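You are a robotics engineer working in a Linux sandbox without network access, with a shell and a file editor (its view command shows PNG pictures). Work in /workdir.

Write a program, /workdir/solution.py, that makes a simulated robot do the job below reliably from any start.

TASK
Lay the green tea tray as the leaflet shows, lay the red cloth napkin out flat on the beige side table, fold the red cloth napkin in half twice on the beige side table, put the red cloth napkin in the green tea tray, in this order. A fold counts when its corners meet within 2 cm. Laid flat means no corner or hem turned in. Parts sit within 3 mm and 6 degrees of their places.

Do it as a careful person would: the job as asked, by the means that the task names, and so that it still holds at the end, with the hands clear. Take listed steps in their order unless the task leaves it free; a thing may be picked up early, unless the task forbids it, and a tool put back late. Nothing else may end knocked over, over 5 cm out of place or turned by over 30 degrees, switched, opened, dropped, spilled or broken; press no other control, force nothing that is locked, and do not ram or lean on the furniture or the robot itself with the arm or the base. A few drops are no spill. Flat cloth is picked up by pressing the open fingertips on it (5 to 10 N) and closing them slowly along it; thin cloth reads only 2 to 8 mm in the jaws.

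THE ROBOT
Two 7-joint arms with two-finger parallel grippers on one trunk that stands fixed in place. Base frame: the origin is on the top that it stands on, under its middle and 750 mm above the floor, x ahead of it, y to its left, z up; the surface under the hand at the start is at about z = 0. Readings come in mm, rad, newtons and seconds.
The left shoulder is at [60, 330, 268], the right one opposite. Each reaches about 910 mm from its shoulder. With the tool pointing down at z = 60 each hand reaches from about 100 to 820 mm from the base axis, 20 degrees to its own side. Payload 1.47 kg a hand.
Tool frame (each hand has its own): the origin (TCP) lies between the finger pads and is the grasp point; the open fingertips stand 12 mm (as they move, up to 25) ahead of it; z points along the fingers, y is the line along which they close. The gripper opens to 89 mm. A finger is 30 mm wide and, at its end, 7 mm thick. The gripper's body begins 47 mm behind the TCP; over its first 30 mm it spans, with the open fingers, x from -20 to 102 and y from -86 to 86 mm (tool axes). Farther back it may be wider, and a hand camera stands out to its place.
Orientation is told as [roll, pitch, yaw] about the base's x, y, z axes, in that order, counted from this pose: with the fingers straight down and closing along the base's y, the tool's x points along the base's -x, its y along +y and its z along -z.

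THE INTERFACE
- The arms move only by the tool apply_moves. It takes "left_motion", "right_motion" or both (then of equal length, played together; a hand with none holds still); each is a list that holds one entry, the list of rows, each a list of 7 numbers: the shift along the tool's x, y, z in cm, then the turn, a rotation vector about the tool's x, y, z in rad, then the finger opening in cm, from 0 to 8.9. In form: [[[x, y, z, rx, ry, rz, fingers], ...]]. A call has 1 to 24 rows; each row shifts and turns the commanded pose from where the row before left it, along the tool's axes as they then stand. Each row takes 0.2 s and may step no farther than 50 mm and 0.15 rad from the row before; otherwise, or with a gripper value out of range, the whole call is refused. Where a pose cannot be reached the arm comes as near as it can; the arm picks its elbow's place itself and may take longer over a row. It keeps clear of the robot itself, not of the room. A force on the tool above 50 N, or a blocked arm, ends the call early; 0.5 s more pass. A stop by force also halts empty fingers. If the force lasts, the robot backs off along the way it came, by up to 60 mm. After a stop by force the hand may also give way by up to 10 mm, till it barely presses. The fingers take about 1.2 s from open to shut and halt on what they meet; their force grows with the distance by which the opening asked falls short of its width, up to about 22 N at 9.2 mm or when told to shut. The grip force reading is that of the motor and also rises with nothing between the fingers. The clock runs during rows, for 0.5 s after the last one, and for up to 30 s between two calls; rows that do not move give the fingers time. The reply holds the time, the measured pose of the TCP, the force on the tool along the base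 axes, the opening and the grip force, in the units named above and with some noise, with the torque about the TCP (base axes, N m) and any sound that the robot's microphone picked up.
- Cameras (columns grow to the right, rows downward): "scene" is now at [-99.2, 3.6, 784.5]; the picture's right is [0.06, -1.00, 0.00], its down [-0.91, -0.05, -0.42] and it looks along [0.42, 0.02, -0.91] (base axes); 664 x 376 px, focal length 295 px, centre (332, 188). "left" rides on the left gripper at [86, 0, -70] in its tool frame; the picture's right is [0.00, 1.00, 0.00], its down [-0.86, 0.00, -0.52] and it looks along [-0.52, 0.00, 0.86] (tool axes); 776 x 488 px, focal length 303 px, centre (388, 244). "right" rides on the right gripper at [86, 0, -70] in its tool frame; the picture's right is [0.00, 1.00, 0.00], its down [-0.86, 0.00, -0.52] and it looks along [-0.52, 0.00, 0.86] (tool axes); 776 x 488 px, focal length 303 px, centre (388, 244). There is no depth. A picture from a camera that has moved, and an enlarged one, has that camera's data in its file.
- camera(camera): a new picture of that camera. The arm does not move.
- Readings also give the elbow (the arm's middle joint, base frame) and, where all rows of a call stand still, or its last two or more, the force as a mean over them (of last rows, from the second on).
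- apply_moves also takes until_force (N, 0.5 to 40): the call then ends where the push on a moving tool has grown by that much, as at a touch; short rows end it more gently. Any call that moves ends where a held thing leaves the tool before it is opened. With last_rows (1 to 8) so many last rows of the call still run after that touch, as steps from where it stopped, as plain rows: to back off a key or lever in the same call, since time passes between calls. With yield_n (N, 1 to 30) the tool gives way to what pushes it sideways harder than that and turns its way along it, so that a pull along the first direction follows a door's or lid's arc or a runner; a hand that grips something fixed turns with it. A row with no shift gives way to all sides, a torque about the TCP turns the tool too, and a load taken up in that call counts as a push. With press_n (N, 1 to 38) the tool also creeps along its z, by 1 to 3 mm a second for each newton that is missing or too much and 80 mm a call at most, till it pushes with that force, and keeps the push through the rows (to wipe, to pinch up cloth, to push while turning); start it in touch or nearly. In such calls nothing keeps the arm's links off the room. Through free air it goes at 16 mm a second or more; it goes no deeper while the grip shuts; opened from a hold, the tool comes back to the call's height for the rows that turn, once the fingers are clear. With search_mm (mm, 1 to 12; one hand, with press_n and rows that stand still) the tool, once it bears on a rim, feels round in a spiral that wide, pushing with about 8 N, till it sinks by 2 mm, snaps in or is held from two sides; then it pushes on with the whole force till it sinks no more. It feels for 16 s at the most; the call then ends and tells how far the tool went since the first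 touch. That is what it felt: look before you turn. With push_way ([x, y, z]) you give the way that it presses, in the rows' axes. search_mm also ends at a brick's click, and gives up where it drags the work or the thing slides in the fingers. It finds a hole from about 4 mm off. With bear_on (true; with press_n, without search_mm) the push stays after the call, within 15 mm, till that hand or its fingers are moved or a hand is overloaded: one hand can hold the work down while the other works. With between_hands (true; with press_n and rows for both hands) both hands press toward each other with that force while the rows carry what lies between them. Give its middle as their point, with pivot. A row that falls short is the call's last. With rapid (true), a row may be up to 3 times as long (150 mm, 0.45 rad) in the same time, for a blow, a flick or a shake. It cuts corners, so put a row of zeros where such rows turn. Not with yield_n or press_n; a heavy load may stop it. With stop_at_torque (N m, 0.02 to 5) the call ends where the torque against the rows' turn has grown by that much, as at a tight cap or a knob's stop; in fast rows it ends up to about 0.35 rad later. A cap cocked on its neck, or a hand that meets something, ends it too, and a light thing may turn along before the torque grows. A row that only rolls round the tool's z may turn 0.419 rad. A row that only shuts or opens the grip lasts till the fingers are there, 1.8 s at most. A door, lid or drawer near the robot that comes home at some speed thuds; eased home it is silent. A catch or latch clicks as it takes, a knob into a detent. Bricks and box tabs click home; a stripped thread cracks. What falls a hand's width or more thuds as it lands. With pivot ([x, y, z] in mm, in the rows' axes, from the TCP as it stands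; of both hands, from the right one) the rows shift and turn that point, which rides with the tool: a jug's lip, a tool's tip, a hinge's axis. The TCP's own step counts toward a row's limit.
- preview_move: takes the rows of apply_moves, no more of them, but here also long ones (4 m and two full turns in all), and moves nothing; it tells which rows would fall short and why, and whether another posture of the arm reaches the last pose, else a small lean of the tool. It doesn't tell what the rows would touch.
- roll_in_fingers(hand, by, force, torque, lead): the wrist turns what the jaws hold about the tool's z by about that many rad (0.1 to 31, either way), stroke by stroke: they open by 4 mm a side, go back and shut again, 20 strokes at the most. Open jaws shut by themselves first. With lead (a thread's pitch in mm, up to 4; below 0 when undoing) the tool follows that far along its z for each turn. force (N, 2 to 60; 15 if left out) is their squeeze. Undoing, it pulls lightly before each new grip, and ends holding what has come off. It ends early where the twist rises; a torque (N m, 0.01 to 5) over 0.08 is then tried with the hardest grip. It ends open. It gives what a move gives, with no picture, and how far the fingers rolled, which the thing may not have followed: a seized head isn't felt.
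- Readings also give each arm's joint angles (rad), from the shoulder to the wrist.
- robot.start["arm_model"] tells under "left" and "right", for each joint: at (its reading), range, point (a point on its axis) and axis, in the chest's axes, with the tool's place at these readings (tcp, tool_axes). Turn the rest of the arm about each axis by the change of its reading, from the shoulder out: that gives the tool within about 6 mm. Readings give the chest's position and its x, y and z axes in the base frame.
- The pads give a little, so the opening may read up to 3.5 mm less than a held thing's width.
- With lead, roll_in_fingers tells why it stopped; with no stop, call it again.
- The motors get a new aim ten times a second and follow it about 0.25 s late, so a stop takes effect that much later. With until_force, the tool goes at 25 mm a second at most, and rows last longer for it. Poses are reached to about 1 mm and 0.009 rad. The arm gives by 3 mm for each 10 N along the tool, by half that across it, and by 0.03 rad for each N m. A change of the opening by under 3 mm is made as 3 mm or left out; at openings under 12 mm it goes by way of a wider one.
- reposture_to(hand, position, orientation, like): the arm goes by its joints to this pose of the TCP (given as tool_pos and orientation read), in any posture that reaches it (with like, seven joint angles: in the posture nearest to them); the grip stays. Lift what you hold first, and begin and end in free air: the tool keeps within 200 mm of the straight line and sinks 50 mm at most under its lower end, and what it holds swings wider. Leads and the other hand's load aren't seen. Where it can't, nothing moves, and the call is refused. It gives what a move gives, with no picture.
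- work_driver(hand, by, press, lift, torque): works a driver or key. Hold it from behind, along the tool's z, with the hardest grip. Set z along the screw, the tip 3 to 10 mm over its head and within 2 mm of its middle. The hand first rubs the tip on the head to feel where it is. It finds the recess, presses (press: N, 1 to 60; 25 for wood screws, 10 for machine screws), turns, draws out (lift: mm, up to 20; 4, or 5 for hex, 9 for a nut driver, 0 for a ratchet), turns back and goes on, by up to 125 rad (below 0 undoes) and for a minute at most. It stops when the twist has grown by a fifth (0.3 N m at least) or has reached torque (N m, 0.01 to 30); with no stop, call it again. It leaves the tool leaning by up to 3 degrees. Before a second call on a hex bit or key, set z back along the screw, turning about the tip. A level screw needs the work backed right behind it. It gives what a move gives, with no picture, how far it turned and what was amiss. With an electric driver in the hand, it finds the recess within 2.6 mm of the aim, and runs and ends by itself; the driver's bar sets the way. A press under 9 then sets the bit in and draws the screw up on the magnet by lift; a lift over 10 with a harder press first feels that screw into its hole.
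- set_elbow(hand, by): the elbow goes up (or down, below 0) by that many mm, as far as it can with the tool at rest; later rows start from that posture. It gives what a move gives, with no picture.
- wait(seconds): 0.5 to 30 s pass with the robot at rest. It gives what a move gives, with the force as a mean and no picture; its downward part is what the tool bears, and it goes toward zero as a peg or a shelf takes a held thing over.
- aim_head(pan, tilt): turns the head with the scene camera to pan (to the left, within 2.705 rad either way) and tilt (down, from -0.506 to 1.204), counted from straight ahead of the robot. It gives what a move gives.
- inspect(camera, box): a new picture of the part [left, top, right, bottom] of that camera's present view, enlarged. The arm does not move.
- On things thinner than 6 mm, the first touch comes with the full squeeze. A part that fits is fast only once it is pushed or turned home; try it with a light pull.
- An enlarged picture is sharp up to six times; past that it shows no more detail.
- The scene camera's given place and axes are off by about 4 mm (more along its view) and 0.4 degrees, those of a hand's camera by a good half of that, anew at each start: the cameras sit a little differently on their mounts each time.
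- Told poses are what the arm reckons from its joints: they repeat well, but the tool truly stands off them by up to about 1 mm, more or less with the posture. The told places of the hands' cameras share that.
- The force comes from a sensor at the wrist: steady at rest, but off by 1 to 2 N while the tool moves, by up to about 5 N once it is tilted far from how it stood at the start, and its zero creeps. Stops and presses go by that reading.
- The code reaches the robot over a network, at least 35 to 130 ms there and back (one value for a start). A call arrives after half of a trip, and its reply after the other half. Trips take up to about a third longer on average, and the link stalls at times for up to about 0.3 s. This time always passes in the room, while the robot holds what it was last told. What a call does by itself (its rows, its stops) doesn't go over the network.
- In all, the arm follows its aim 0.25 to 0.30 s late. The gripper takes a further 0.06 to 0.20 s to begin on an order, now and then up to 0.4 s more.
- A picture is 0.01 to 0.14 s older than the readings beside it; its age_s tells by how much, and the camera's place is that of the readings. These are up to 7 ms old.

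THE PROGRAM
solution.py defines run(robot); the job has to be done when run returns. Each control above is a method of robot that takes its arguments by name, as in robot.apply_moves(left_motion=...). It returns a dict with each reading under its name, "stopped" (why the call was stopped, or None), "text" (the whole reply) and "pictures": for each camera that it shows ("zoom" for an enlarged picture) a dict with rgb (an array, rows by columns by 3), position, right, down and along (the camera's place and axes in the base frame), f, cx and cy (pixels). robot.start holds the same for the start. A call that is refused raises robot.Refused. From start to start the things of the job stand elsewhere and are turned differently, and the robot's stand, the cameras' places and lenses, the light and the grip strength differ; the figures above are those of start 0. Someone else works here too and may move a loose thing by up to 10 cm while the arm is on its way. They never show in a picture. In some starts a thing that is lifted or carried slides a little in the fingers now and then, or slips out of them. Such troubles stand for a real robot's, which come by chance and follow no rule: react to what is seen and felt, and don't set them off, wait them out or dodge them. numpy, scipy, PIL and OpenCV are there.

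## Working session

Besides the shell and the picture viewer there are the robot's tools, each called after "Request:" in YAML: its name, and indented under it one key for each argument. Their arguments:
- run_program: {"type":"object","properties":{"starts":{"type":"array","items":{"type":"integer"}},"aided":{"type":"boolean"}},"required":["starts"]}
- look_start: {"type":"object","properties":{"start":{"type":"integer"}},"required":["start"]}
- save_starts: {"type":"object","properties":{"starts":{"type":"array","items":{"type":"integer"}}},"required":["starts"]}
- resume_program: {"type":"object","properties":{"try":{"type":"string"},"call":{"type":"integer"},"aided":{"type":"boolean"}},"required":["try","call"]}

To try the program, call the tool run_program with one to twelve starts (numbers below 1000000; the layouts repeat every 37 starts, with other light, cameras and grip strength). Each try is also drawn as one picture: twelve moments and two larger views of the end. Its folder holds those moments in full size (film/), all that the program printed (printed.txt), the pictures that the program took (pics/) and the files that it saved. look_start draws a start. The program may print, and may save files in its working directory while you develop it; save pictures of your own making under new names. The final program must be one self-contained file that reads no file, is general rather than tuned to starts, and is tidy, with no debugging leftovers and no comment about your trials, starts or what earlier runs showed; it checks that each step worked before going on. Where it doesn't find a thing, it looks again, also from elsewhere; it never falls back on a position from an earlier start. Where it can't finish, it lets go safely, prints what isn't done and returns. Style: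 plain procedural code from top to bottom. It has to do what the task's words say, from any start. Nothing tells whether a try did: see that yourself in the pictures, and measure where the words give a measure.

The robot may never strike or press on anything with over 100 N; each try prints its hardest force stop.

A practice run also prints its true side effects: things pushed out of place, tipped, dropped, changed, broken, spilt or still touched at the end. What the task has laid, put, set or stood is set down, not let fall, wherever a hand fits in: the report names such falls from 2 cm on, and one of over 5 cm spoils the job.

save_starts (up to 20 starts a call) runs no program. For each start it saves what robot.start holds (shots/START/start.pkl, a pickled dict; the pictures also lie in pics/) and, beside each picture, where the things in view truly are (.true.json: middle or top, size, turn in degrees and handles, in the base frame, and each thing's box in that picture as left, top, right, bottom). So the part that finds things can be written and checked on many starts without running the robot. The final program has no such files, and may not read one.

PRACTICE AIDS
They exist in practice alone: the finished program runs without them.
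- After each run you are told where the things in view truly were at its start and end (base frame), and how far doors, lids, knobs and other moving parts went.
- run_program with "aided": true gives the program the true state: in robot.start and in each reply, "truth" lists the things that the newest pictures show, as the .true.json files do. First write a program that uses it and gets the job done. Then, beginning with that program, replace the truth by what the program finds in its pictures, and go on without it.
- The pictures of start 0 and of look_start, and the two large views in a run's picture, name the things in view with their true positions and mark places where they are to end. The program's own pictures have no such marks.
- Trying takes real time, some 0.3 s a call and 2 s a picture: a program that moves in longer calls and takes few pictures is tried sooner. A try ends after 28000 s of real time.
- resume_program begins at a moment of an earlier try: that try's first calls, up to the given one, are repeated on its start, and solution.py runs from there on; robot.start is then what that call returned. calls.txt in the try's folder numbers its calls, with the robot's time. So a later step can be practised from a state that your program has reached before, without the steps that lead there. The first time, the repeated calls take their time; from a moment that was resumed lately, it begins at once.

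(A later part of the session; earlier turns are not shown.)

```bash
cd /workdir && cat src/arm.py
```

```text
# ---------------------------------------------------------------- the arms in the room

def tips_ahead(gap):
    """How far the fingertips stand ahead of the TCP at an opening."""
    return 25.7 - 55.0 * (1 - np.sqrt(1 - ((gap / 2 - 8) / 55.0) ** 2))


def reach(hand, p):
    return np.linalg.norm(np.asarray(p)[:2] - SHOULDER[hand])


def reach_at(z):
    """How far from its shoulder a hand that points down reaches at a height."""
    return 76.0 + np.sqrt(649.0 ** 2 - (z - 21.0) ** 2)


def turnable(hand, p, yaw, margin=0.3):
    return margin < twist(hand, p, yaw) < 2 * np.pi - margin


def wrist_travel(hand, p, yaw):
    return abs(twist(hand, p, yaw) - twist(hand, position(hand), yaw_and_lean(hand)[0]))


def easy_yaw(hand, p, wish=None):
    """A yaw at p that the wrist can take: near a wish if there is one, and with little turning."""
    yaws = [y for y in np.arange(-np.pi, np.pi, 0.05) if turnable(hand, p, y, 0.5)]
    return min(yaws, key=lambda y: (0 if wish is None else abs(wrap(y - wish))) + 0.1 * wrist_travel(hand, p, y))


def follow(hand, angles, p, axes, swing=0.0):
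    """The least change of the joints toward a nearby pose, with a swing of the elbow that leaves the tool alone."""
    points, pivots, tcp, tool_axes = skeleton(hand, angles)
    jacobian = np.vstack([np.cross(pivots, tcp - points).T / 300, pivots.T])
    idle = np.linalg.svd(jacobian)[2][-1]
    sideways = np.cross(pivots[:3], points[3] - points[:3]).T @ idle[:3] @ np.cross([0, 0, 1], tcp - points[0])
    error = np.r_[(p - tcp) / 300, rotvec(axes @ tool_axes.T)]
    return angles + np.linalg.pinv(jacobian, 0.02) @ error + swing * np.sign(sideways) * idle


def ease(hand, angles):
    """How well an arm stands: its forearm off the side wall, its elbow upright and its joints off their stops."""
    points, pivots, tcp, _ = skeleton(hand, angles)
    wall = now["table"][1][1] - (points[3][1] + FOREARM[0] * pivots[3][1] + FOREARM[1])
    aside = (points[3] - points[0])[:2] @ heading(azimuth(hand, tcp) + np.pi / 2)
    return min(wall, 25.0) - 0.05 * abs(aside) - 4 * abs(angles[2]) - 100 * max(abs(angles[6]) - 2.95, 0)


def mind_elbow(hand, stops, enough=20.0, sway=None):
    """Before a move: swing the elbow to where the whole way through the stops is easiest. Returns whether it did."""
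    track = []
    for a, b in pairs(plan(hand, stops)):
        track += list(np.linspace(a, b, int(max(np.linalg.norm(b[:3] - a[:3]) / 50, abs(b[3] - a[3]) / 0.3)) + 2)[1:])

    def merit(angles):
        values = []
        for s in track:
            angles = follow(hand, angles, s[:3], tool(s[3], s[4:6]))
            values.append(ease(hand, angles))
        return min(values)

    start = joints(hand)
    _, _, p, axes = skeleton(hand, start)
    sway = sway or 4 + 0.15 * max(p[2] - 80, 0)
    choices = [(merit(start) + 4, None)]
    for swing in (-0.2, 0.2) if choices[0][0] < enough + 4 else ():
        angles = start
        for k in range(1, 9):
            angles = follow(hand, follow(hand, angles, p, axes, swing), p, axes)
            if np.linalg.norm(skeleton(hand, (start + angles) / 2)[2] - p) > sway or ease(hand, angles) < min(ease(hand, start), 5):
                break
            choices.append((merit(angles) - 0.2 * k, angles))
    angles = max(choices, key=lambda c: c[0])[1]
    note("elbow", hand, choices[0][0] - 4, max(c[0] for c in choices), position(hand), start, angles) if angles is not None or choices[0][0] < 12 else 0
    if angles is not None:
        call("reposture_to", hand=hand, position=position(hand).tolist(), orientation=now["reply"][hand + "_orientation"], like=angles.tolist())
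    return angles is not None


def glide(paths, step=35.0):
    """Move one hand or both stop by stop, setting an elbow anew where the next stretch asks for it."""
    for k in range(len(next(iter(paths.values())))):
        for hand, stops in paths.items():
            for _ in range(3):
                if not mind_elbow(hand, stops[k:k + 2], enough=10.0, sway=5.0):
                    break
        if move({hand: stops[k:k + 1] for hand, stops in paths.items()}, step)["stopped"]:
            return False
    return True


def straighten(hand):
    """Bring an elbow that leans far to one side back over the arm."""
    angles = joints(hand)
    if abs(angles[2]) > 1.3 and abs(angles[1]) > 0.5:
        side = 1 if hand == "right" else -1
        spot = np.array([460.0, -260.0 * side, 440.0])
        wrist = 2.3 * np.sign(angles[6])
        yaw = wrap(azimuth(hand, spot) - np.pi - side * wrist)
        rise(hand, spot[2])
        like = [side * azimuth(hand, spot), -0.2, 0.0, 1.7, 0.0, 1.6, wrist]
        call("reposture_to", hand=hand, position=spot.tolist(), orientation=[0.0, 0.0, float(yaw)], like=[float(v) for v in like])


def obstacles(but=None):
    """Everything that a hand might meet, as rows of x, y, radius and height."""
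    lo, hi = now["table"]
    rows = [(*p["foot"][:2], 31.0, p["foot"][2] + PARTS[p["kind"]]["height"]) for p in now["parts"] + now["laid"] if p is not but]
    rows += [(*xy, 8.0, 60.0) for xy in now["cloth"]]
    rows += [(hi[0] + 15, y, 15.0, 2000.0) for y in np.arange(lo[1], hi[1], 15)]
    rows += [(x, hi[1] + 15, 15.0, 2000.0) for x in np.arange(-100, hi[0], 15)]
    rows += [(*SHOULDER[h], 70.0, 330.0) for h in HANDS]
    if "row" in now:
        x, y = now["row"][:2]
        rows += [(x + 70 + 0.36 * z, y + d, 5.0, z + 25) for z in range(0, 260, 25) for d in range(-280, 290, 15)]
        rows += [(x - RING_AHEAD + a * TRAY[0], y + b * TRAY[1], 6.0, 20.0) for t in np.linspace(-1, 1, 25) for a, b in ((t, 1), (t, -1), (1, t), (-1, t))]
    return np.array(rows)


def room(p, yaw, gap, things):
    """The least level distance between a hand that points down and the things that reach up to it."""
    local = (things[:, :2] - p[:2]) @ tool(yaw)[:2, :2]
    boxes = ((-15, 15, gap / 2 + 9, -25), (-18, 18, gap / 2 + 28, 5), (-25, 104, 88, 42), (-42, 104, 88, 75), (-78, 104, 88, 100))
    least = 100.0
    for back, front, half, rise in boxes:
        tall = things[:, 3] > p[2] + rise
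        dx = np.maximum(back - local[tall, 0], local[tall, 0] - front)
        dy = abs(local[tall, 1]) - half
        distance = np.hypot(np.maximum(dx, 0), np.maximum(dy, 0)) + np.minimum(np.maximum(dx, dy), 0)
        least = np.min(distance - things[tall, 2], initial=least)
    return least


def roomy_yaw(hand, p, gap, things):
    yaws = [y for y in np.arange(-np.pi, np.pi, 0.1) if turnable(hand, p, y, 0.4)]
    return max(yaws, key=lambda y: min(room(p, y, gap, things), 25.0) - 2.5 * wrist_travel(hand, p, y))


def route(hand, p, yaw, **stop):
    """Stops on the way to a pose; near the walls and the leaflet the hand draws back and does its turning in the open."""
    here, things = position(hand), obstacles()
    things = things[things[:, 3] > min(here[2], p[2]) + 42]
    direct = [dict(stop, p=p, yaw=yaw)]
    a, b = plan(hand, direct)
    rooms = [room(s[:3], s[3], OPEN, things) for s in np.linspace(a, b, 16)]
    if min(rooms) > min(rooms[0] - 3, rooms[-1] - 3, 20):
        return direct
    hi = now["table"][1]
    x_most = min(hi[0] - 190, now["row"][0] - 80 if "row" in now else hi[0])
    opens = [np.clip(q, [290, -2000, 0], [x_most if q[1] < hi[1] - 480 else hi[0] - 190, hi[1] - 160, 2000]) for q in (here, p)]
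    opens[0][0] = opens[1][0] = min(opens[0][0], opens[1][0])
    return [{"p": opens[0]}, dict(stop, p=opens[1], turn=b[3] - a[3]), {"p": p}]


def travel(hand, p, yaw, then=(), **stop):
    """Go through free air to a pose, with the elbow set for the way there and for the stops that are to follow."""
    stop.setdefault("lean", (0.0, 0.0))
    for _ in range(2):
        mind_elbow(hand, route(hand, p, yaw, **stop) + list(then))
        before = width(hand)
        move({hand: route(hand, p, yaw, **stop)})
        if np.linalg.norm(position(hand) - p) < 6 or ("grip" not in stop and width(hand) < before - 3):
            return
    raise RuntimeError(f"the {hand} arm is held up on its way")


def rise(hand, z):
    if position(hand)[2] < z - 3:
        go(hand, p=at(position(hand), z))


def park(hand):
    """Take a hand out of the other's way and out of the head camera's sight of the table's middle."""
    spot = np.array([400.0, min(now["table"][1][1] - 190, 520.0), 320.0]) if hand == "left" else np.array([330.0, -470.0, 320.0])
    if np.linalg.norm(position(hand) - spot) > 10:
        rise(hand, HOVER)
        travel(hand, spot, easy_yaw(hand, spot))


def take_turn(hand):
    """Park the other hand, so that this one has the table to itself."""
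    park("left" if hand == "right" else "right")
```

```bash
cd /workdir && cat lib.py
```

```text
def look(name, c=(400, 66)):
    keep(name, overview(c))
    return nap(name)


def peek(name):
    keep(name, picture("scene"))
    return nap(name)


def corners():
    picture("scene")
    return np.array(truth("napkin")[0]["own_corners"])


def pinch2(points, yaws, gaps, floor=0.0, press=7.0):
    hands = list(points)
    for h in hands:
        rise(h, 80)
        travel(h, at(points[h], max(80, min(position(h)[2], 120))), yaws[h], then=[{"p": at(points[h], 27)}], grip=gaps[h])
    for k in range(3):
        move({h: [{"p": at(points[h], floor + tips_ahead(gaps[h]) + 12), "step": 25}] for h in hands})
        for h in hands:
            go(h, p=at(points[h], floor + tips_ahead(gaps[h]) - 6), step=3, options={"until_force": 3.0})
        move({h: [{"rows": 3}] for h in hands}, press_n=press)
        move({h: [{"grip": 12.0, "rows": 8}] for h in hands}, press_n=press)
        squeeze(hands, press)
        move({h: [{"p": at(points[h], floor + 42), "step": 8}] for h in hands})
        print("pinched", {h: (width(h), now["reply"][h + "_grip_force"], position(h).tolist()) for h in hands}, now["reply"]["clock"])
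        hands = [h for h in hands if width(h) < 1.4]
        if not hands:
            return True
        gaps = {h: gaps[h] + 6 for h in hands}
        move({h: [{"grip": gaps[h]}] for h in hands})


def spot(c, i, j, u, v):
    k = [n for n in ((i + 1) % 4, (i - 1) % 4) if n != j][0]
    a = unit((c[j] - c[i])[:2])
    b = np.array([-a[1], a[0]])
    b = b * np.sign(b @ (c[k] - c[i])[:2])
    return c[i][:2] + u * a + v * b


def spread(name, s, path=((-150, 320), (-90, 255), (0, 150), (90, 75), (150, 55), (150, 30)), cx=410, cy=60):
    points = {h: position(h)[:2] for h in HANDS}
    d = points["left"] - points["right"]
    turn = wrap(np.pi / 2 - np.arctan2(d[1], d[0]))
    half = np.linalg.norm(d) / 2
    x0 = cx - s * 150
    glide({h: [{"p": at(points[h], 90)}] for h in HANDS})
    for h in HANDS:
        keep(name + "_own_" + h, picture(h))
    glide({h: [{"p": at(points[h], 180)}, {"p": [(x0 + points[h][0]) / 2, cy + k * half, 300], "turn": turn}, {"p": [x0, cy + k * half, 365]}] for h, k in zip(HANDS, (1, -1))})
    L = stretch(400)
    print("taut", L, position("left"), position("right"), width("left"), width("right"))
    peek(name + "_taut")
    half = L / 2 - 4
    glide({h: [{"p": [cx + s * x, cy + k * half, z]} for x, z in path] for h, k in zip(HANDS, (1, -1))}, 25)
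    print(position("left"), position("right"))
    peek(name + "_laid")


def arc(starts, ends, turns, leans, height=115.0, low=34.0, n=6):
    paths = {}
    for h in starts:
        stops = []
        for k in range(1, n + 1):
            t = k / n
            s = (1 - np.cos(np.pi * t)) / 2
            stops.append({"p": at(starts[h] + (ends[h] - starts[h]) * s, low + height * np.sin(np.pi * t)), "turn": turns[h] / n, "lean": np.array(leans[h]) * t})
        paths[h] = stops
    return glide(paths, 25)


def inward(c, i):
    return np.arctan2(*(unit(c[(i + 1) % 4] - c[i]) + unit(c[i - 1] - c[i]))[1::-1])


def own(name, h, box=(238, 130, 538, 370)):
    keep(name, call("inspect", camera=h, box=list(box))["pictures"]["zoom"])


def plough(tag, h, p, yaw, gap, thick=0.0, press=5.0):
    """thick > 0: the finger on the tool's -y side stands on cloth that thick"""
    axis = tool(yaw)[:2, 0]
    lean = lambda g: axis * thick / (max(g, 14) + 7)
    rise(h, 80)
    travel(h, at(p, 80), yaw, then=[{"p": at(p, 27)}], grip=gap, lean=lean(gap))
    go(h, p=at(p, tips_ahead(gap) + 12), step=25)
    go(h, p=at(p, tips_ahead(gap) - 6), step=3, options={"until_force": 3.0})
    go(h, rows=3, options={"press_n": press})
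    print(tag, "torque", now["reply"][h + "_torque"])
    own(tag + "0", h)
    for k, g in enumerate((0.66 * gap, 0.33 * gap)):
        go(h, grip=g, lean=lean(g), rows=4, options={"press_n": press})
        say(tag, h)
        print(tag, "torque", now["reply"][h + "_torque"])
        own(tag + str(k + 1), h)
    go(h, grip=0.0, rows=1, options={"press_n": press})
    go(h, p=at(p, 70), step=12, lean=(0, 0))
    say(tag, h)
    own(tag + "3", h)
    keep(tag + "4", zoom("scene", picture("scene"), box3(p, 60, 0, 60)))
    nap(tag)


def side(name, h, p, yaw, lean=0.6):
    """a low view of a point"""
    back = tool(yaw)[:2, 0]
    travel(h, at(np.asarray(p) + 130 * back, 90), yaw, lean=lean * np.array([-back[1], back[0]]), grip=OPEN)
    pic = picture(h)
    keep(name, zoom(h, pic, box3(p, 45, 0, 40)))
    nap(name)


def fold1(name, s, path, lean=0.0, bias=0.0, gap=36.0):
    a, b = np.array([462.0, 229.0]), np.array([428.0, -76.0])
    u = unit(a - b)
    yaw = np.arctan2(u[1], u[0])
    shift = -s * bias * heading(yaw - np.pi / 2)
    pts = {"left": a - 12 * u + shift, "right": b + 12 * u + shift}
    pinch2(pts, {"left": yaw - np.pi, "right": yaw}, {"left": gap, "right": gap})
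    half = np.linalg.norm(pts["left"] - pts["right"]) / 2
    x0 = 470 - s * 90
    glide({h: [{"p": at(pts[h], 120)}, {"p": [x0, 60 + k * half, 205], "turn": np.pi / 2 - yaw}] for h, k in zip(HANDS, (1, -1))}, 25)
    L = stretch(330)
    peek(name + "_hang")
    half = L / 2 - 3
    glide({h: [{"p": [x0 + s * x, 60 + k * half, z], "lean": (0, s * lean * t)} for x, z, t in path] for h, k in zip(HANDS, (1, -1))}, 25)
    peek(name + "_laid")
    move({h: [{"grip": 22.0, "rows": 2}] for h in HANDS})
    move({h: [{"p": position(h) + [s * 25, 0, 25], "step": 12}, {"p": position(h) + [s * 25, 0, 100], "lean": (0, 0)}] for h in HANDS})
    return look(name)


def fold2(name, p, yaw, s, path, lean=0.0, gap=40.0):
    park("left")
    pinch2({"right": p}, {"right": yaw}, {"right": gap})
    x0 = 440 - s * 90
    glide({"right": [{"p": at(p, 120)}, {"p": at(p, 205)}, {"p": [x0, 20, 205], "yaw": np.pi / 2}]}, 25)
    keep(name + "_hang", zoom("scene", picture("scene"), box3((x0, 20), 120, 20, 220)))
    nap("hang")
    glide({"right": [{"p": [x0 + s * x, 20, z], "lean": (0, s * lean * t)} for x, z, t in path]}, 25)
    peek(name + "_laid")
    go("right", grip=22.0, rows=2)
    move({"right": [{"p": position("right") + [s * 25, 0, 25], "step": 12}, {"p": position("right") + [s * 25, 0, 100], "lean": (0, 0)}]})
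    return look(name)


def middle(c, bias=0.0):
    a, b = (c[1] + c[2])[:2] / 2, (c[0] + c[3])[:2] / 2
    u = unit(a - b)
    n = np.array([u[1], -u[0]])
    n = n * np.sign(n @ (np.array(truth("napkin")[0]["centre"][:2]) - a))
    return (a + b) / 2 + 70 * n + bias * u, np.arctan2(n[1], n[0])



def outline(pic, z=3.0):
    grid = mesh((120, -250), (720, 700), 1.5, z)
    values, seen = sample(pic, grid, tints(pic))
    mask = cv2.morphologyEx((seen & (values[..., 1] > 0.35)).astype(np.uint8), cv2.MORPH_CLOSE, disc(4))
    return grid[ndimage.binary_fill_holes(blobs(mask)[0])][:, :2]


def shot(name, c, r=150):
    keep(name, zoom("scene", picture("scene"), box3(c, r, 0, 120)))
    nap(name)


def pair_stops(centre, phi, half, n, path):
    return {h: [{"p": at(centre + x * n + k * half * heading(phi), z)} for x, z in path] for h, k in zip(HANDS, (1, -1))}


def leave(hands, n):
    move({h: [{"grip": 22.0, "rows": 2}] for h in hands})
    move({h: [{"p": position(h) + at(25 * n, 25), "step": 12}, {"p": position(h) + at(25 * n, 100)}] for h in hands})


PATH1 = ((5, 178), (45, 138), (105, 78), (150, 52), (175, 50))


def pinch3(points, yaws, gaps, leans, press=7.0):
    mid = sum(points.values()) / 2
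    for h in HANDS:
        rise(h, 80)
        travel(h, at(points[h] + 70 * unit(points[h] - mid), 120), yaws[h], then=[{"p": at(points[h], 27)}], grip=gaps[h], lean=leans[h])
    move({h: [{"p": at(points[h], 70)}] for h in HANDS}, 10, until_force=6.0)
    hands = list(HANDS)
    for k in range(3):
        move({h: [{"p": at(points[h], tips_ahead(gaps[h]) + 12), "step": 25}] for h in hands})
        for h in hands:
            go(h, p=at(points[h], tips_ahead(gaps[h]) - 6), step=3, options={"until_force": 3.0})
        move({h: [{"rows": 3}] for h in hands}, press_n=press)
        move({h: [{"grip": 12.0, "rows": 8}] for h in hands}, press_n=press)
        squeeze(hands, press)
        move({h: [{"p": at(points[h], 42), "step": 8}] for h in hands})
        print("pinched", {h: (width(h), now["reply"][h + "_grip_force"], position(h).tolist()) for h in hands}, now["reply"]["clock"])
        hands = [h for h in hands if width(h) < 1.4]
        if not hands:
            return True
        gaps = {h: gaps[h] + 6 for h in hands}
        move({h: [{"grip": gaps[h]}] for h in hands})


def straddle(h, corner, out, gap=68.0, inset=14.0, press=7.0, tag=None):
    p = corner[:2] - inset * out
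    yaw = np.arctan2(-out[1], -out[0])
    move({h: [{"p": at(p, position(h)[2]), "yaw": yaw, "grip": gap, "lean": (0, 0)}, {"p": at(p, tips_ahead(gap) + 10), "step": 25}]})
    go(h, p=at(p, tips_ahead(gap) - 6), step=3, options={"until_force": 3.0})
    go(h, rows=3, options={"press_n": press})
    if tag:
        own(tag + "0", h, (278, 230, 498, 370))
    go(h, grip=14.0, rows=10, options={"press_n": press})
    squeeze([h], press)
    go(h, p=position(h) + [0, 0, 10], step=5)
    say("straddled", h)
    if tag:
        own(tag + "1", h, (278, 230, 498, 370))
    return width(h)


def lean_to(way, angle):
    """The lean that takes the wrist toward a level direction."""
    return angle * np.array([-way[1], way[0]])


def tilt(h, way, angle):
    """Lean about the fingertips."""
    tip = position(h) + 24 * attitude(h)[:, 2]
    lean = lean_to(way, angle)
    return {"p": tip - 24 * tool(0.0, lean)[:, 2], "lean": lean}


def frame():
    d = (position("left") - position("right"))[:2]
    phi = np.arctan2(d[1], d[0])
    return (position("left") + position("right"))[:2] / 2, phi, np.linalg.norm(d) / 2, heading(phi - np.pi / 2)


def let_cloth_go(phi, gap=30.0):
    move({h: [{"grip": gap, "rows": 3}] for h in HANDS})
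    move({h: [{"p": position(h) + [0, 0, 25], "step": 10}, {"p": position(h) + at(k * 60 * heading(phi), 110)}] for h, k in zip(HANDS, (1, -1))})


def squeeze(hands, press=7.0):
    for _ in range(3):
        move({h: [{"grip": 6.0}] for h in hands}, press_n=press)
        move({h: [{"grip": 0.0}] for h in hands})
        hands = [h for h in hands if now["reply"][h + "_grip_force"] < 15]
        if not hands:
            return


def flat_pinch(h, p, yaw, gap, press=7.0, lift=10.0, floor=0.0):
    move({h: [{"p": at(p, position(h)[2]), "yaw": yaw, "grip": gap, "lean": (0, 0)}, {"p": at(p, floor + tips_ahead(gap) + 16), "step": 25}]})
    go(h, p=at(p, floor + tips_ahead(gap) - 6), step=3, options={"until_force": 3.0})
    go(h, rows=3, options={"press_n": press})
    go(h, grip=14.0, rows=int(gap / 6), options={"press_n": press})
    squeeze([h], press)
    go(h, p=position(h) + [0, 0, lift], step=6)
    say("pinched", h)


def intake(tag):
    c = corners()
    print(tag, "intake top", round(310 - np.linalg.norm((c[0] - c[1])[:2])), "lower", round(310 - np.linalg.norm((c[2] - c[3])[:2])), c.astype(int).tolist())
    return c


def midline2(u, s=1, inset=10.0, gap=44.0):
    """right hand holds the open side; pinch the spine end with the left and fold"""
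    phi = np.arctan2(u[1], u[0])
    own("b", "right")
    move({"right": [tilt("right", -u, 0.45)]})
    tip = (position("right") + 24 * attitude("right")[:, 2])[:2]
    travel("left", at(tip + 190 * u, 130), phi - np.pi, then=[{"p": at(tip + 120 * u, 25)}], grip=gap)
    pts = outline(keep("a_see", picture("left")))
    n = heading(phi - np.pi / 2)
    near = pts[abs((pts - tip) @ n) < 50]
    A = tip + u * (np.percentile((near - tip) @ u, 99) - inset)
    print("span", np.linalg.norm(A - tip))
    go("left", p=at(A, 70), step=10, options={"until_force": 6.0})
    flat_pinch("left", A, phi - np.pi, gap, floor=3.0)
    move({"left": [tilt("left", u, 0.25)], "right": [tilt("right", -u, 0.25)]})
    print("GRIPPED", now["reply"]["clock"])
    intake("both")
    mid, phi, half, n = frame()
    glide(pair_stops(mid, phi, half, n, ((0, 120), (0, 205))), 25)
    shot("hang", mid)
    F = mid - s * 70 * n
    glide(pair_stops(F, phi, half, s * n, ((0, 205),) + PATH1), 25)
    shot("laid", mid)
    leave(HANDS, s * n)
    look("done", mid)


def lay2(s=1, path=PATH1, taut=True):
    print("GRIPPED", now["reply"]["clock"])
    intake("both")
    mid, phi, half, n = frame()
    glide(pair_stops(mid, phi, half, n, ((0, 120), (0, 205))), 25)
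    if taut:
        print("taut", 2 * half, stretch(170))
        half = frame()[2] - 1
    shot("hang", mid)
    F = mid - s * 70 * n
    glide(pair_stops(F, phi, half, s * n, ((0, 205),) + path), 25)
    shot("laid", mid)
    leave(HANDS, s * n)
    look("done", mid)


def tips(h):
    return position(h) + 24 * attitude(h)[:, 2]


def held_at(tip, lean):
    return {"p": tip - 24 * tool(0.0, lean)[:, 2], "lean": np.asarray(lean, float)}


SHALLOW = ((0, 170), (60, 148), (150, 112), (230, 45), (260, 22), (280, 20))


def fold_two(a, b, s=1, bias=11.0, gap=66.0, inset=15.0, back=150.0, path=SHALLOW):
    u = unit(a - b)
    phi = np.arctan2(u[1], u[0])
    n = s * heading(phi - np.pi / 2)
    b = b - bias * n
    park("left")
    rise("right", 80)
    travel("right", at(b + inset * u, 80), phi, then=[{"p": at(b, 25)}], grip=gap)
    flat_pinch("right", b + inset * u, phi, gap, floor=3.0, lift=6)
    c = intake("wide")
    print("leaves", ((c[:, :2] - position("right")[:2]) @ n).round())
    own("b", "right")
    move({"right": [tilt("right", -s * n, 0.5)]})
    tip = tips("right")[:2]
    travel("left", at(tip + 200 * u, 130), phi - np.pi, then=[{"p": at(tip + 120 * u, 25)}], grip=60.0)
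    keep("a", picture("left"))
    A = tip + u * 124
    go("left", p=at(A, 70), step=10, options={"until_force": 6.0})
    flat_pinch("left", A, phi - np.pi, 56.0, floor=3.0, lift=6)
    start = {h: tips(h)[:2] for h in HANDS}
    def both(x, z):
        return {h: [held_at(at(start[h] + x * n, z), lean_to(s * n, l))] for h, l in zip(HANDS, (0.25, -0.25))}
    glide(both(0, 10), 25)
    print("GRIPPED", now["reply"]["clock"])
    for x, z in ((0, 100), (0, 185), (-back, 185)):
        glide(both(x, z), 25)
    shot("hang", A - back * n)
    for x, z in path:
        glide(both(x - back, z), 25)
        picture("scene"); spread_of(str(x), n, u)
    shot("laid", A + 50 * n)
    leave(HANDS, n)
    look("done", A - 60 * u + (path[-1][0] - back - 80) * n)
    spread_of("done", n, u)


def spread_of(tag, n, u):
    c = np.array(truth("napkin")[0]["own_corners"])
    d = c - c[0]
    print(tag, "along", (d[:, :2] @ n).round(), "across", (d[:, :2] @ u).round(), "z", c[:, 2], "max", round(max(np.linalg.norm(p - q) for p in c for q in c)))
```

```bash
cd /workdir && cat src/see.py src/cloth.py src/dev.py
```

```text
# ---------------------------------------------------------------- pictures

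def tones(pic):
    """Brightness, redness and yellowness as logarithms, so that shade changes only the first."""
    if "tones" not in pic:
        r, g, b = np.moveaxis(np.log(cv2.GaussianBlur(pic["rgb"].astype(np.float32), (0, 0), 0.7) + 6.0), -1, 0)
        pic["tones"] = np.dstack([(r + g + b) / 3, r - g, g - b])
    return pic["tones"]


def sample(pic, points, image=None):
    """The picture's values at points in space, and whether each of them is in view."""
    image = tones(pic) if image is None else image
    uv = project(pic, points).astype(np.float32) - 0.5
    seen = (uv[..., 0] > 0) & (uv[..., 1] > 0) & (uv[..., 0] < image.shape[1] - 1) & (uv[..., 1] < image.shape[0] - 1)
    flat = uv if uv.ndim == 3 else uv.reshape(1, -1, 2)
    values = cv2.remap(image, flat[..., 0], flat[..., 1], cv2.INTER_LINEAR, borderMode=cv2.BORDER_REPLICATE)
    return values.reshape(uv.shape[:-1] + image.shape[2:]), seen


def mesh(lo, hi, cell, z):
    x, y = np.meshgrid(np.arange(lo[0], hi[0], cell), np.arange(lo[1], hi[1], cell), indexing="ij")
    return np.dstack([x, y, np.full_like(x, z)])


def hoops(centre, radii, count=48, axes=np.eye(3)):
    """Points on circles round a centre, as an array of radii by angles by 3."""
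    a = np.arange(count) * 2 * np.pi / count
    out = np.outer(np.cos(a), axes[:, 0]) + np.outer(np.sin(a), axes[:, 1])
    return np.asarray(centre, float) + np.asarray(radii, float)[:, None, None] * out


def roundness(pic, grid, cell, radius):
    """For each cell of a level grid, how well the picture's edges form a circle round it."""
    values, seen = sample(pic, grid)
    values = cv2.GaussianBlur(values * np.float32([1, 2.5, 1.5]), (0, 0), 0.7)
    slope = (cv2.Sobel(values, -1, 0, 1) + 1j * cv2.Sobel(values, -1, 1, 0)) / (8 * cell)
    field = (slope ** 2).sum(-1) / ((abs(slope) ** 2).sum(-1) + 0.02 ** 2) * seen
    n = int(radius / cell) + 3
    offset = (np.arange(-n, n + 1)[:, None] + 1j * np.arange(-n, n + 1)) * cell
    weight = np.exp(-0.5 * ((abs(offset) - radius) / cell) ** 2)
    kernel = weight / weight.sum() * np.exp(2j * np.angle(offset))
    return sum(cv2.filter2D(part(field).astype(np.float32), -1, part(kernel), borderType=cv2.BORDER_CONSTANT) for part in (np.real, np.imag))


def peaks(score, floor, reach):
    top = (score == ndimage.maximum_filter(score, reach)) & (score > floor)
    return sorted(map(tuple, np.argwhere(top)), key=lambda i: -score[i])


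def wood_tone(pic):
    """Redness and yellowness of the table in this camera; all other colours are judged against it."""
    values, seen = sample(pic, mesh((100, -250), (650, 480), 8.0, 0.0))
    known = now["wood"].get(pic["camera"])
    centre, spread = (np.array([0.08, 0.28]), np.array([0.17, 0.18])) if known is None else (known, np.array([0.05, 0.07]))
    for _ in range(4):
        near = seen & (abs(values[..., 1:] - centre) < spread).all(-1) & (values[..., 0] > 4.2) & (values[..., 0] < 5.45)
        if near.sum() < 400:
            break
        centre, spread = np.median(values[near][:, 1:], 0), np.array([0.06, 0.08])
        now["wood"][pic["camera"]] = centre
    return centre


def tints(pic):
    """Brightness, and redness and yellowness beyond those of the table."""
    if "tints" not in pic:
        pic["tints"] = (tones(pic) - [0.0, *wood_tone(pic)]).astype(np.float32)
    return pic["tints"]


def rim_profiles(pic, centre, axes, rims):
    """Along short spokes across a thing's rims: the points, and how clear an edge lies at each (0 to 1)."""
    if "soft" not in pic:
        pic["soft"] = cv2.GaussianBlur(pic["rgb"].astype(np.float32), (0, 0), 0.7)
    points = np.hstack([hoops(centre + axes[:, 2] * height, radius + SPOKE, 72, axes) for radius, height in rims])
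    values, seen = sample(pic, points, pic["soft"])
    slope = ndimage.gaussian_filter1d(np.linalg.norm(np.gradient(values, SPOKE, axis=0), axis=-1), 1.5, axis=0)
    crest = (slope == ndimage.maximum_filter1d(slope, 7, axis=0)) & seen.all(0)
    crest[[0, -1]] = False
    return points, crest * slope ** 2 / (slope ** 2 + 10.0 ** 2 + 0.1 * slope.max(0) ** 2)


def rim_edges(pic, centre, axes, rims, window):
    """Pixels of the edges close to a thing's rims, each with its rim's radius and height."""
    points, clear = rim_profiles(pic, centre, axes, rims)
    merit = clear * np.exp(-0.5 * (SPOKE / window) ** 2)[:, None]
    best, spoke = merit.argmax(0), np.arange(merit.shape[1])
    return np.hstack([project(pic, points[best, spoke]), np.repeat(rims, 72, axis=0)])[merit[best, spoke] > 0.1]


def rim_misfit(pic, edges, centre, axes):
    d = rays(pic, edges[:, :2]) @ axes
    origin = (pic["position"] - centre) @ axes
    hit = origin[:2] + d[:, :2] * ((edges[:, 3] - origin[2]) / d[:, 2])[:, None]
    return np.linalg.norm(hit, axis=1) - edges[:, 2]


def fit_rims(pic, rims, centre, axes=np.eye(3)):
    """The foot of a round thing that is within 4 mm of centre, and the share of its rims that was seen."""
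    _, clear = rim_profiles(pic, centre, axes, rims)
    clear = ndimage.gaussian_filter1d(clear, 3.0, axis=0)
    shifts = mesh((-4, -4), (4.1, 4.1), 0.25, 0.0).reshape(-1, 3)
    along = shifts @ np.tile(hoops(np.zeros(3), [1.0], 72)[0], (len(rims), 1)).T
    index = np.rint(np.interp(along, SPOKE, np.arange(len(SPOKE)))).astype(int)
    centre = centre + axes @ shifts[clear[index, np.arange(clear.shape[1])].sum(1).argmax()]
    edges = rim_edges(pic, centre, axes, rims, 0.6)
    if len(edges) < 15:
        return centre, 0.0
    fit = least_squares(lambda q: rim_misfit(pic, edges, centre + axes[:, :2] @ q, axes), np.zeros(2), loss="cauchy", f_scale=0.3)
    return centre + axes[:, :2] @ fit.x, (abs(fit.fun) < 0.45).sum() / clear.shape[1]


def looks_like(pic, kind, foot):
    """Whether the colours on a round shape are those of this kind of part."""
    top = foot + [0, 0, PARTS[kind]["rims"][0][1]]
    (_, red, yellow), (_, rim_red, rim_yellow) = (np.median(sample(pic, hoops(top, radii), tints(pic))[0].reshape(-1, 3), 0) for radii in ([5, 9, 13], [25, 26]))
    if kind == "holder":
        return 0.11 < red < 0.35 and -0.03 < yellow < 0.3 and 0.1 < rim_red < 0.3
    if kind == "lid":
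        return yellow > 0.38 and red < 0.3
    if kind == "pot":
        wall_yellow = np.percentile(sample(pic, hoops(top, [23]), tints(pic))[0][..., 2], 75)
        return red < 0.0 and yellow < 0.0 and (rim_yellow > 0.03 or wall_yellow > 0.25)
    return red < -0.02 and yellow < -0.04 and -0.22 < rim_red < -0.02 and rim_yellow < -0.05


def find_parts(pic, kinds, lo, hi, z=0.0):
    """The upright parts whose feet are at height z within an area, best first."""
    found = []
    for kind in kinds:
        rims = PARTS[kind]["rims"]
        grid = mesh(np.asarray(lo) - 36, np.asarray(hi) + 36, 1.5, z + rims[0][1])
        score = np.mean([roundness(pic, grid, 1.5, r) for r, _ in rims], 0)
        found += [(score[c], kind, grid[c]) for c in peaks(score, 0.5, 21)[:12] if looks_like(pic, kind, at(grid[c], z))]
    parts, sights = [], []
    for score, kind, top in sorted(found, key=lambda f: -f[0]):
        if all(np.linalg.norm(on_plane(pic, pixel, top[2]) - top) > 25 for pixel in sights):
            sights.append(project(pic, top))
            parts.append({"kind": kind, "foot": fit_rims(pic, PARTS[kind]["rims"], at(top, z))[0], "score": score})
    return parts


def find_near(pic, kind, foot, span):
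    """The foot of an upright part that is known to stand within a span of a point, or None."""
    rims = PARTS[kind]["rims"]
    grid = mesh(foot[:2] - span - 36, foot[:2] + span + 36, 1.5, foot[2] + rims[0][1])
    score = np.mean([roundness(pic, grid, 1.5, r) for r, _ in rims], 0)
    best = peaks(score * (np.linalg.norm(grid[..., :2] - foot[:2], axis=-1) < span), 0.6, 21)
    return fit_rims(pic, rims, at(grid[best[0]], foot[2]))[0] if best else None


def disc(radius):
    n = int(radius)
    return (np.hypot(*np.mgrid[-n:n + 1, -n:n + 1]) <= radius + 0.3).astype(np.uint8)


def blobs(mask):
    """The connected patches of a mask, largest first."""
    labels, count = ndimage.label(mask)
    sizes = np.bincount(labels.ravel(), minlength=count + 1)[1:]
    return [labels == i + 1 for i in np.argsort(-sizes)[:6]]


def table_and_tray(pic):
    """From a wide view: the table's least and greatest x and y, and about where the tray is (None if unseen)."""
    grid = mesh((-200, -900), (1000, 950), 5.0, 0.0)
    values, seen = sample(pic, grid, tints(pic))
    red, yellow = values[..., 1], values[..., 2]
    wood = seen & (abs(red) < 0.06) & (yellow > -0.085) & (yellow < 0.2)
    top = blobs(cv2.morphologyEx(wood.astype(np.uint8), cv2.MORPH_OPEN, disc(3)))
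    if not top:
        return None, None
    lo, hi = np.percentile(grid[top[0]][:, :2], [0.2, 99.8], axis=0)
    green = seen & (red < -0.2) & (yellow > -0.55) & (yellow < 0.0) & (grid[..., 0] < hi[0] - 40) & (grid[..., 1] < hi[1] - 40)
    trays = [b for b in blobs(cv2.morphologyEx(green.astype(np.uint8), cv2.MORPH_OPEN, disc(10))) if 800 < b.sum() < 5000]
    return (lo, hi), (np.percentile(grid[trays[0]][:, :2], [1, 99], axis=0).mean(0) if trays else None)


def ring_feet(row):
    """The three rings' middles, right to left, for a row given as x, y and the way that the tray's far end points."""
    return [at(row[:2] + k * RING_PITCH * heading(row[2] + np.pi / 2), TRAY_FLOOR) for k in (-1, 0, 1)]


def find_rings(pic, near):
    """The row of three gold rings within 250 mm of a point, or None."""
    grid = mesh(near - 250, near + 250, 1.5, TRAY_FLOOR)
    score = roundness(pic, grid, 1.5, 35.6)
    spots = [fit_rims(pic, RING, grid[c])[0][:2] for c in peaks(score, 0.42, 21)[:10]]
    for middle in spots:
        for left in spots:
            if abs(np.linalg.norm(left - middle) - RING_PITCH) < 6 and left[1] > middle[1]:
                if any(np.linalg.norm(2 * middle - left - right) < 8 for right in spots):
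                    return np.array([*middle, np.arctan2(*(left - middle)[::-1]) - np.pi / 2])
    return None


def remounted(pic, mount):
    """The picture with its camera shifted and turned, in its own axes, by a small correction."""
    axes = np.column_stack([pic["right"], pic["down"], pic["along"]])
    right, down, along = (axes @ rot(mount[3:])).T
    return {**pic, "position": pic["position"] + axes @ mount[:3], "right": right, "down": down, "along": along}


def calibrate(views, rows):
    """The camera's correction and the row of rings that make several views of the rings agree, and the misfit."""
    def misfit(q, edges):
        feet = ring_feet(q[6:])
        errors = [rim_misfit(remounted(pic, q[:6]), e, feet[k], np.eye(3)) for pic, k, e in edges]
        return np.concatenate(errors + [q[:6] / [5, 5, 5, 0.008, 0.008, 0.008]])

    q = np.r_[np.zeros(6), np.mean(rows, 0)]
    for _ in range(3):
        edges = []
        for pic, row in zip(views, rows):
            seen = remounted(pic, q[:6])
            edges += [(pic, k, rim_edges(seen, fit_rims(seen, RING, foot)[0], np.eye(3), RING, 0.6)) for k, foot in enumerate(ring_feet(row))]
        q = least_squares(misfit, q, args=(edges,), loss="soft_l1", f_scale=0.3, x_scale=[1, 1, 1, 0.005, 0.005, 0.005, 1, 1, 0.01]).x
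        rows = [q[6:]] * len(views)
    return q[:6], q[6:], np.median(abs(misfit(q, edges)))


# ---------------------------------------------------------------- the napkin

PINCH_GAP = 36.0
PINCH_Z = 27.0


def pinch(hand, xy, floor=0.0, gap=PINCH_GAP, press=7.0):
    """From above a point of the cloth: press the open fingertips on it and close them along it."""
    z = floor + tips_ahead(gap) + 1.5
    move({hand: [{"p": at(xy, position(hand)[2]), "grip": gap}, {"p": at(xy, z + 14), "step": 25}]})
    go(hand, p=at(xy, z - 8), step=3, options={"until_force": 4.0})
    go(hand, rows=2, options={"press_n": press})
    go(hand, grip=0.0, rows=3, options={"press_n": press})
    return width(hand)


def overview(centre):
    """A picture by the left hand's camera from high above a point."""
    take_turn("left")
    rise("left", HOVER)
    spot = np.array([np.clip(centre[0], 390, 480), min(centre[1] + 25, now["table"][1][1] - 190), 320.0])
    travel("left", spot, -np.pi / 2, lean=(0.35, 0.0), grip=OPEN)
    return picture("left")


def release(hands, gap=40.0):
    move({h: [{"grip": gap, "rows": 2}] for h in hands})
    move({h: [{"p": position(h) + [0, 0, 25], "step": 10}, {"p": at(position(h), HOVER)}] for h in hands})


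def stretch(most):
    """Draw the hands apart until the cloth between them is taut; returns how far apart they then are."""
    left, right = position("left"), position("right")
    way, span = unit(left - right), np.linalg.norm(left - right)
    more = way * (most - span) / 2
    move({"left": [{"p": left + more}], "right": [{"p": right - more}]}, 5.0, until_force=2.5)
    return np.linalg.norm(position("left") - position("right"))

def truth(name):
    return [t for t in now["reply"].get("truth", []) if name in t["name"]]


def box3(c, r, z0, z1):
    return [[c[0] + a, c[1] + b, z] for a in (-r, r) for b in (-r, r) for z in (z0, z1)]


def say(tag, hand):
    r = now["reply"]
    print(tag, "t", r["clock"], hand[0], r[hand + "_tool_pos"], r[hand + "_orientation"], "F", r[hand + "_wrist_force"], "w", width(hand), r[hand + "_grip_force"], r["stopped"] or "")


def nap(tag=""):
    t = truth("napkin")
    if not t:
        print(tag, "napkin not seen"); return None
    t = t[0]
    print(tag, "nap", np.array(t["own_corners"]).astype(int).tolist(), "top", t["top_z"], "open", t["lies_open"], {k: v for k, v in t.items() if k not in ("name", "centre", "corners", "top_z", "own_corners", "lies_open", "box")})
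    return np.array(t["own_corners"])


def keep(name, pic, **more):
    import pickle
    pickle.dump(dict(pic=pic, truth=now["reply"].get("truth"), reply={k: v for k, v in now["reply"].items() if k != "pictures"}, **more), open(name + ".pkl", "wb"))
    return pic


def note(*a):
    np.set_printoptions(precision=2, suppress=True, linewidth=200)
    with open("log.txt", "a") as f:
        print(round(now["reply"]["clock"]), *[round(float(x), 2) if isinstance(x, (float, np.floating)) else x for x in a], file=f)


def check(kind, foot, extra):
    t = [t for t in now["reply"].get("truth", []) if t["name"].endswith(kind)]
    if t:
        t = min(t, key=lambda t: np.linalg.norm(np.array(t["centre"][:2]) - foot[:2]))
        note("  true", kind, foot, "err", foot[:2] - t["centre"][:2], t["foot_top_z"], "tilt", t["tilt"], extra)


def check_held(hand, kind, offset):
    keep(f"held_{kind}_{round(now['reply']['clock'])}", picture(hand), offset=offset)
    check(kind, position(hand) + attitude(hand) @ offset, "held")


_call = call


def call(name, **args):
    r = _call(name, **args)
    if r.get("stopped") and "as much as was asked" not in r["stopped"]:
        note("STOP", name, r["stopped"])
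    odd = [l for l in r["text"].split("\n") if not l.startswith(("clock", "left_", "right_", "chest", "head pan", "left joints", "right joints")) and not any(w in l for w in ("hardest press", "stops so far", "as much as was asked", "stopped in row"))]
    if odd and name not in ("camera", "inspect") and odd != now.get("odd"):
        note("TEXT", name, odd)
        now["odd"] = odd
    if "left_elbow" in r:
        import json
        with open("joints.txt", "a") as f:
            print(json.dumps([name, r["clock"]] + [r[h + k] for h in HANDS for k in ("_tool_pos", "_orientation", "_joint angles", "_elbow", "_wrist_force", "_gripper_width")]), file=f)
    return r


ARM = {'left': {'at': [0.4222, -0.42883, -0.11886, 2.28394, -0.05358, 1.28578, -2.81679], 'range': [[-3.05433, 3.05433], [-2.02458, 2.05949], [-3.05433, 3.05433], [-0.05236, 3.15905], [-3.05433, 3.05433], [-1.65806, 3.10669], [-3.05433, 3.05433]], 'point': [[60.0, 330.0, 0.0], [60.0, 330.0, 0.0], [-51.1, 379.9, 266.5], [-5.4, 366.2, 288.2], [327.6, 256.9, 265.6], [327.6, 256.9, 265.6], [399.4, 232.5, 168.5]], 'axis': [[0.0, 0.0, -1.0], [0.4098, 0.9122, 0.0], [0.3793, -0.1704, -0.9094], [0.3086, 0.9499, -0.0493], [-0.9079, 0.3096, 0.2827], [0.3233, 0.9463, 0.0021], [0.0008, -0.0025, 1.0]], 'slides': [False, False, False, False, False, False, False], 'tcp': [399.3, 232.9, 18.7], 'tool_axes': [[-1.0, 0.0044, 0.0008], [0.0044, 1.0, 0.0025], [-0.0008, 0.0025, -1.0]]}, 'right': {'at': [0.89658, -0.35483, -0.25552, 2.15094, -0.08849, 1.33745, -2.46423], 'range': [[-3.05433, 3.05433], [-2.02458, 2.05949], [-3.05433, 3.05433], [-0.05236, 3.15905], [-3.05433, 3.05433], [-1.65806, 3.10669], [-3.05433, 3.05433]], 'point': [[60.0, -330.0, 0.0], [60.0, -330.0, 0.0], [-3.6, -409.5, 274.8], [36.5, -380.6, 292.4], [314.5, -166.0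, 287.8], [314.5, -166.0, 287.8], [373.5, -118.4, 190.6]], 'axis': [[0.0, 0.0, 1.0], [-0.7812, 0.6243, 0.0], [-0.2169, -0.2714, 0.9377], [-0.6078, 0.7892, 0.0878], [0.7578, 0.6095, -0.2328], [-0.6264, 0.7795, 0.0019], [-0.0024, 0.0005, -1.0]], 'slides': [False, False, False, False, False, False, False], 'tcp': [373.1, -118.3, 40.8], 'tool_axes': [[-1.0, 0.0005, 0.0024], [0.0005, 1.0, 0.0005], [-0.0024, 0.0005, -1.0]]}}


def resume(robot, tray):
    now.update(robot=robot, reply=robot.start, arm=ARM, chest=np.array([0.0, 0.0, 268.0]))
    if "left_tool_pos" not in robot.start:
        call("wait", seconds=0.5)
    now["grip"] = {h: OPEN if width(h) > 85 else (0.0 if width(h) < 9 else width(h)) for h in HANDS}
    now["table"] = np.array([tray[0] - 415.0, tray[1] - 260]), np.array([tray[0] + 362.0, tray[1] + 915])
    now["row"] = np.array([tray[0] + 107.5, tray[1], 0.0])
    now["laid"] = [{"kind": k, "ring": r, "foot": seat(k, r), "off": np.zeros(2)} for k, r in SETTING]


def top_view(name, centre, half=300):
    pic = keep(name, zoom("scene", picture("scene"), box3(centre, half, 0, 20)))
    return nap(name)
```

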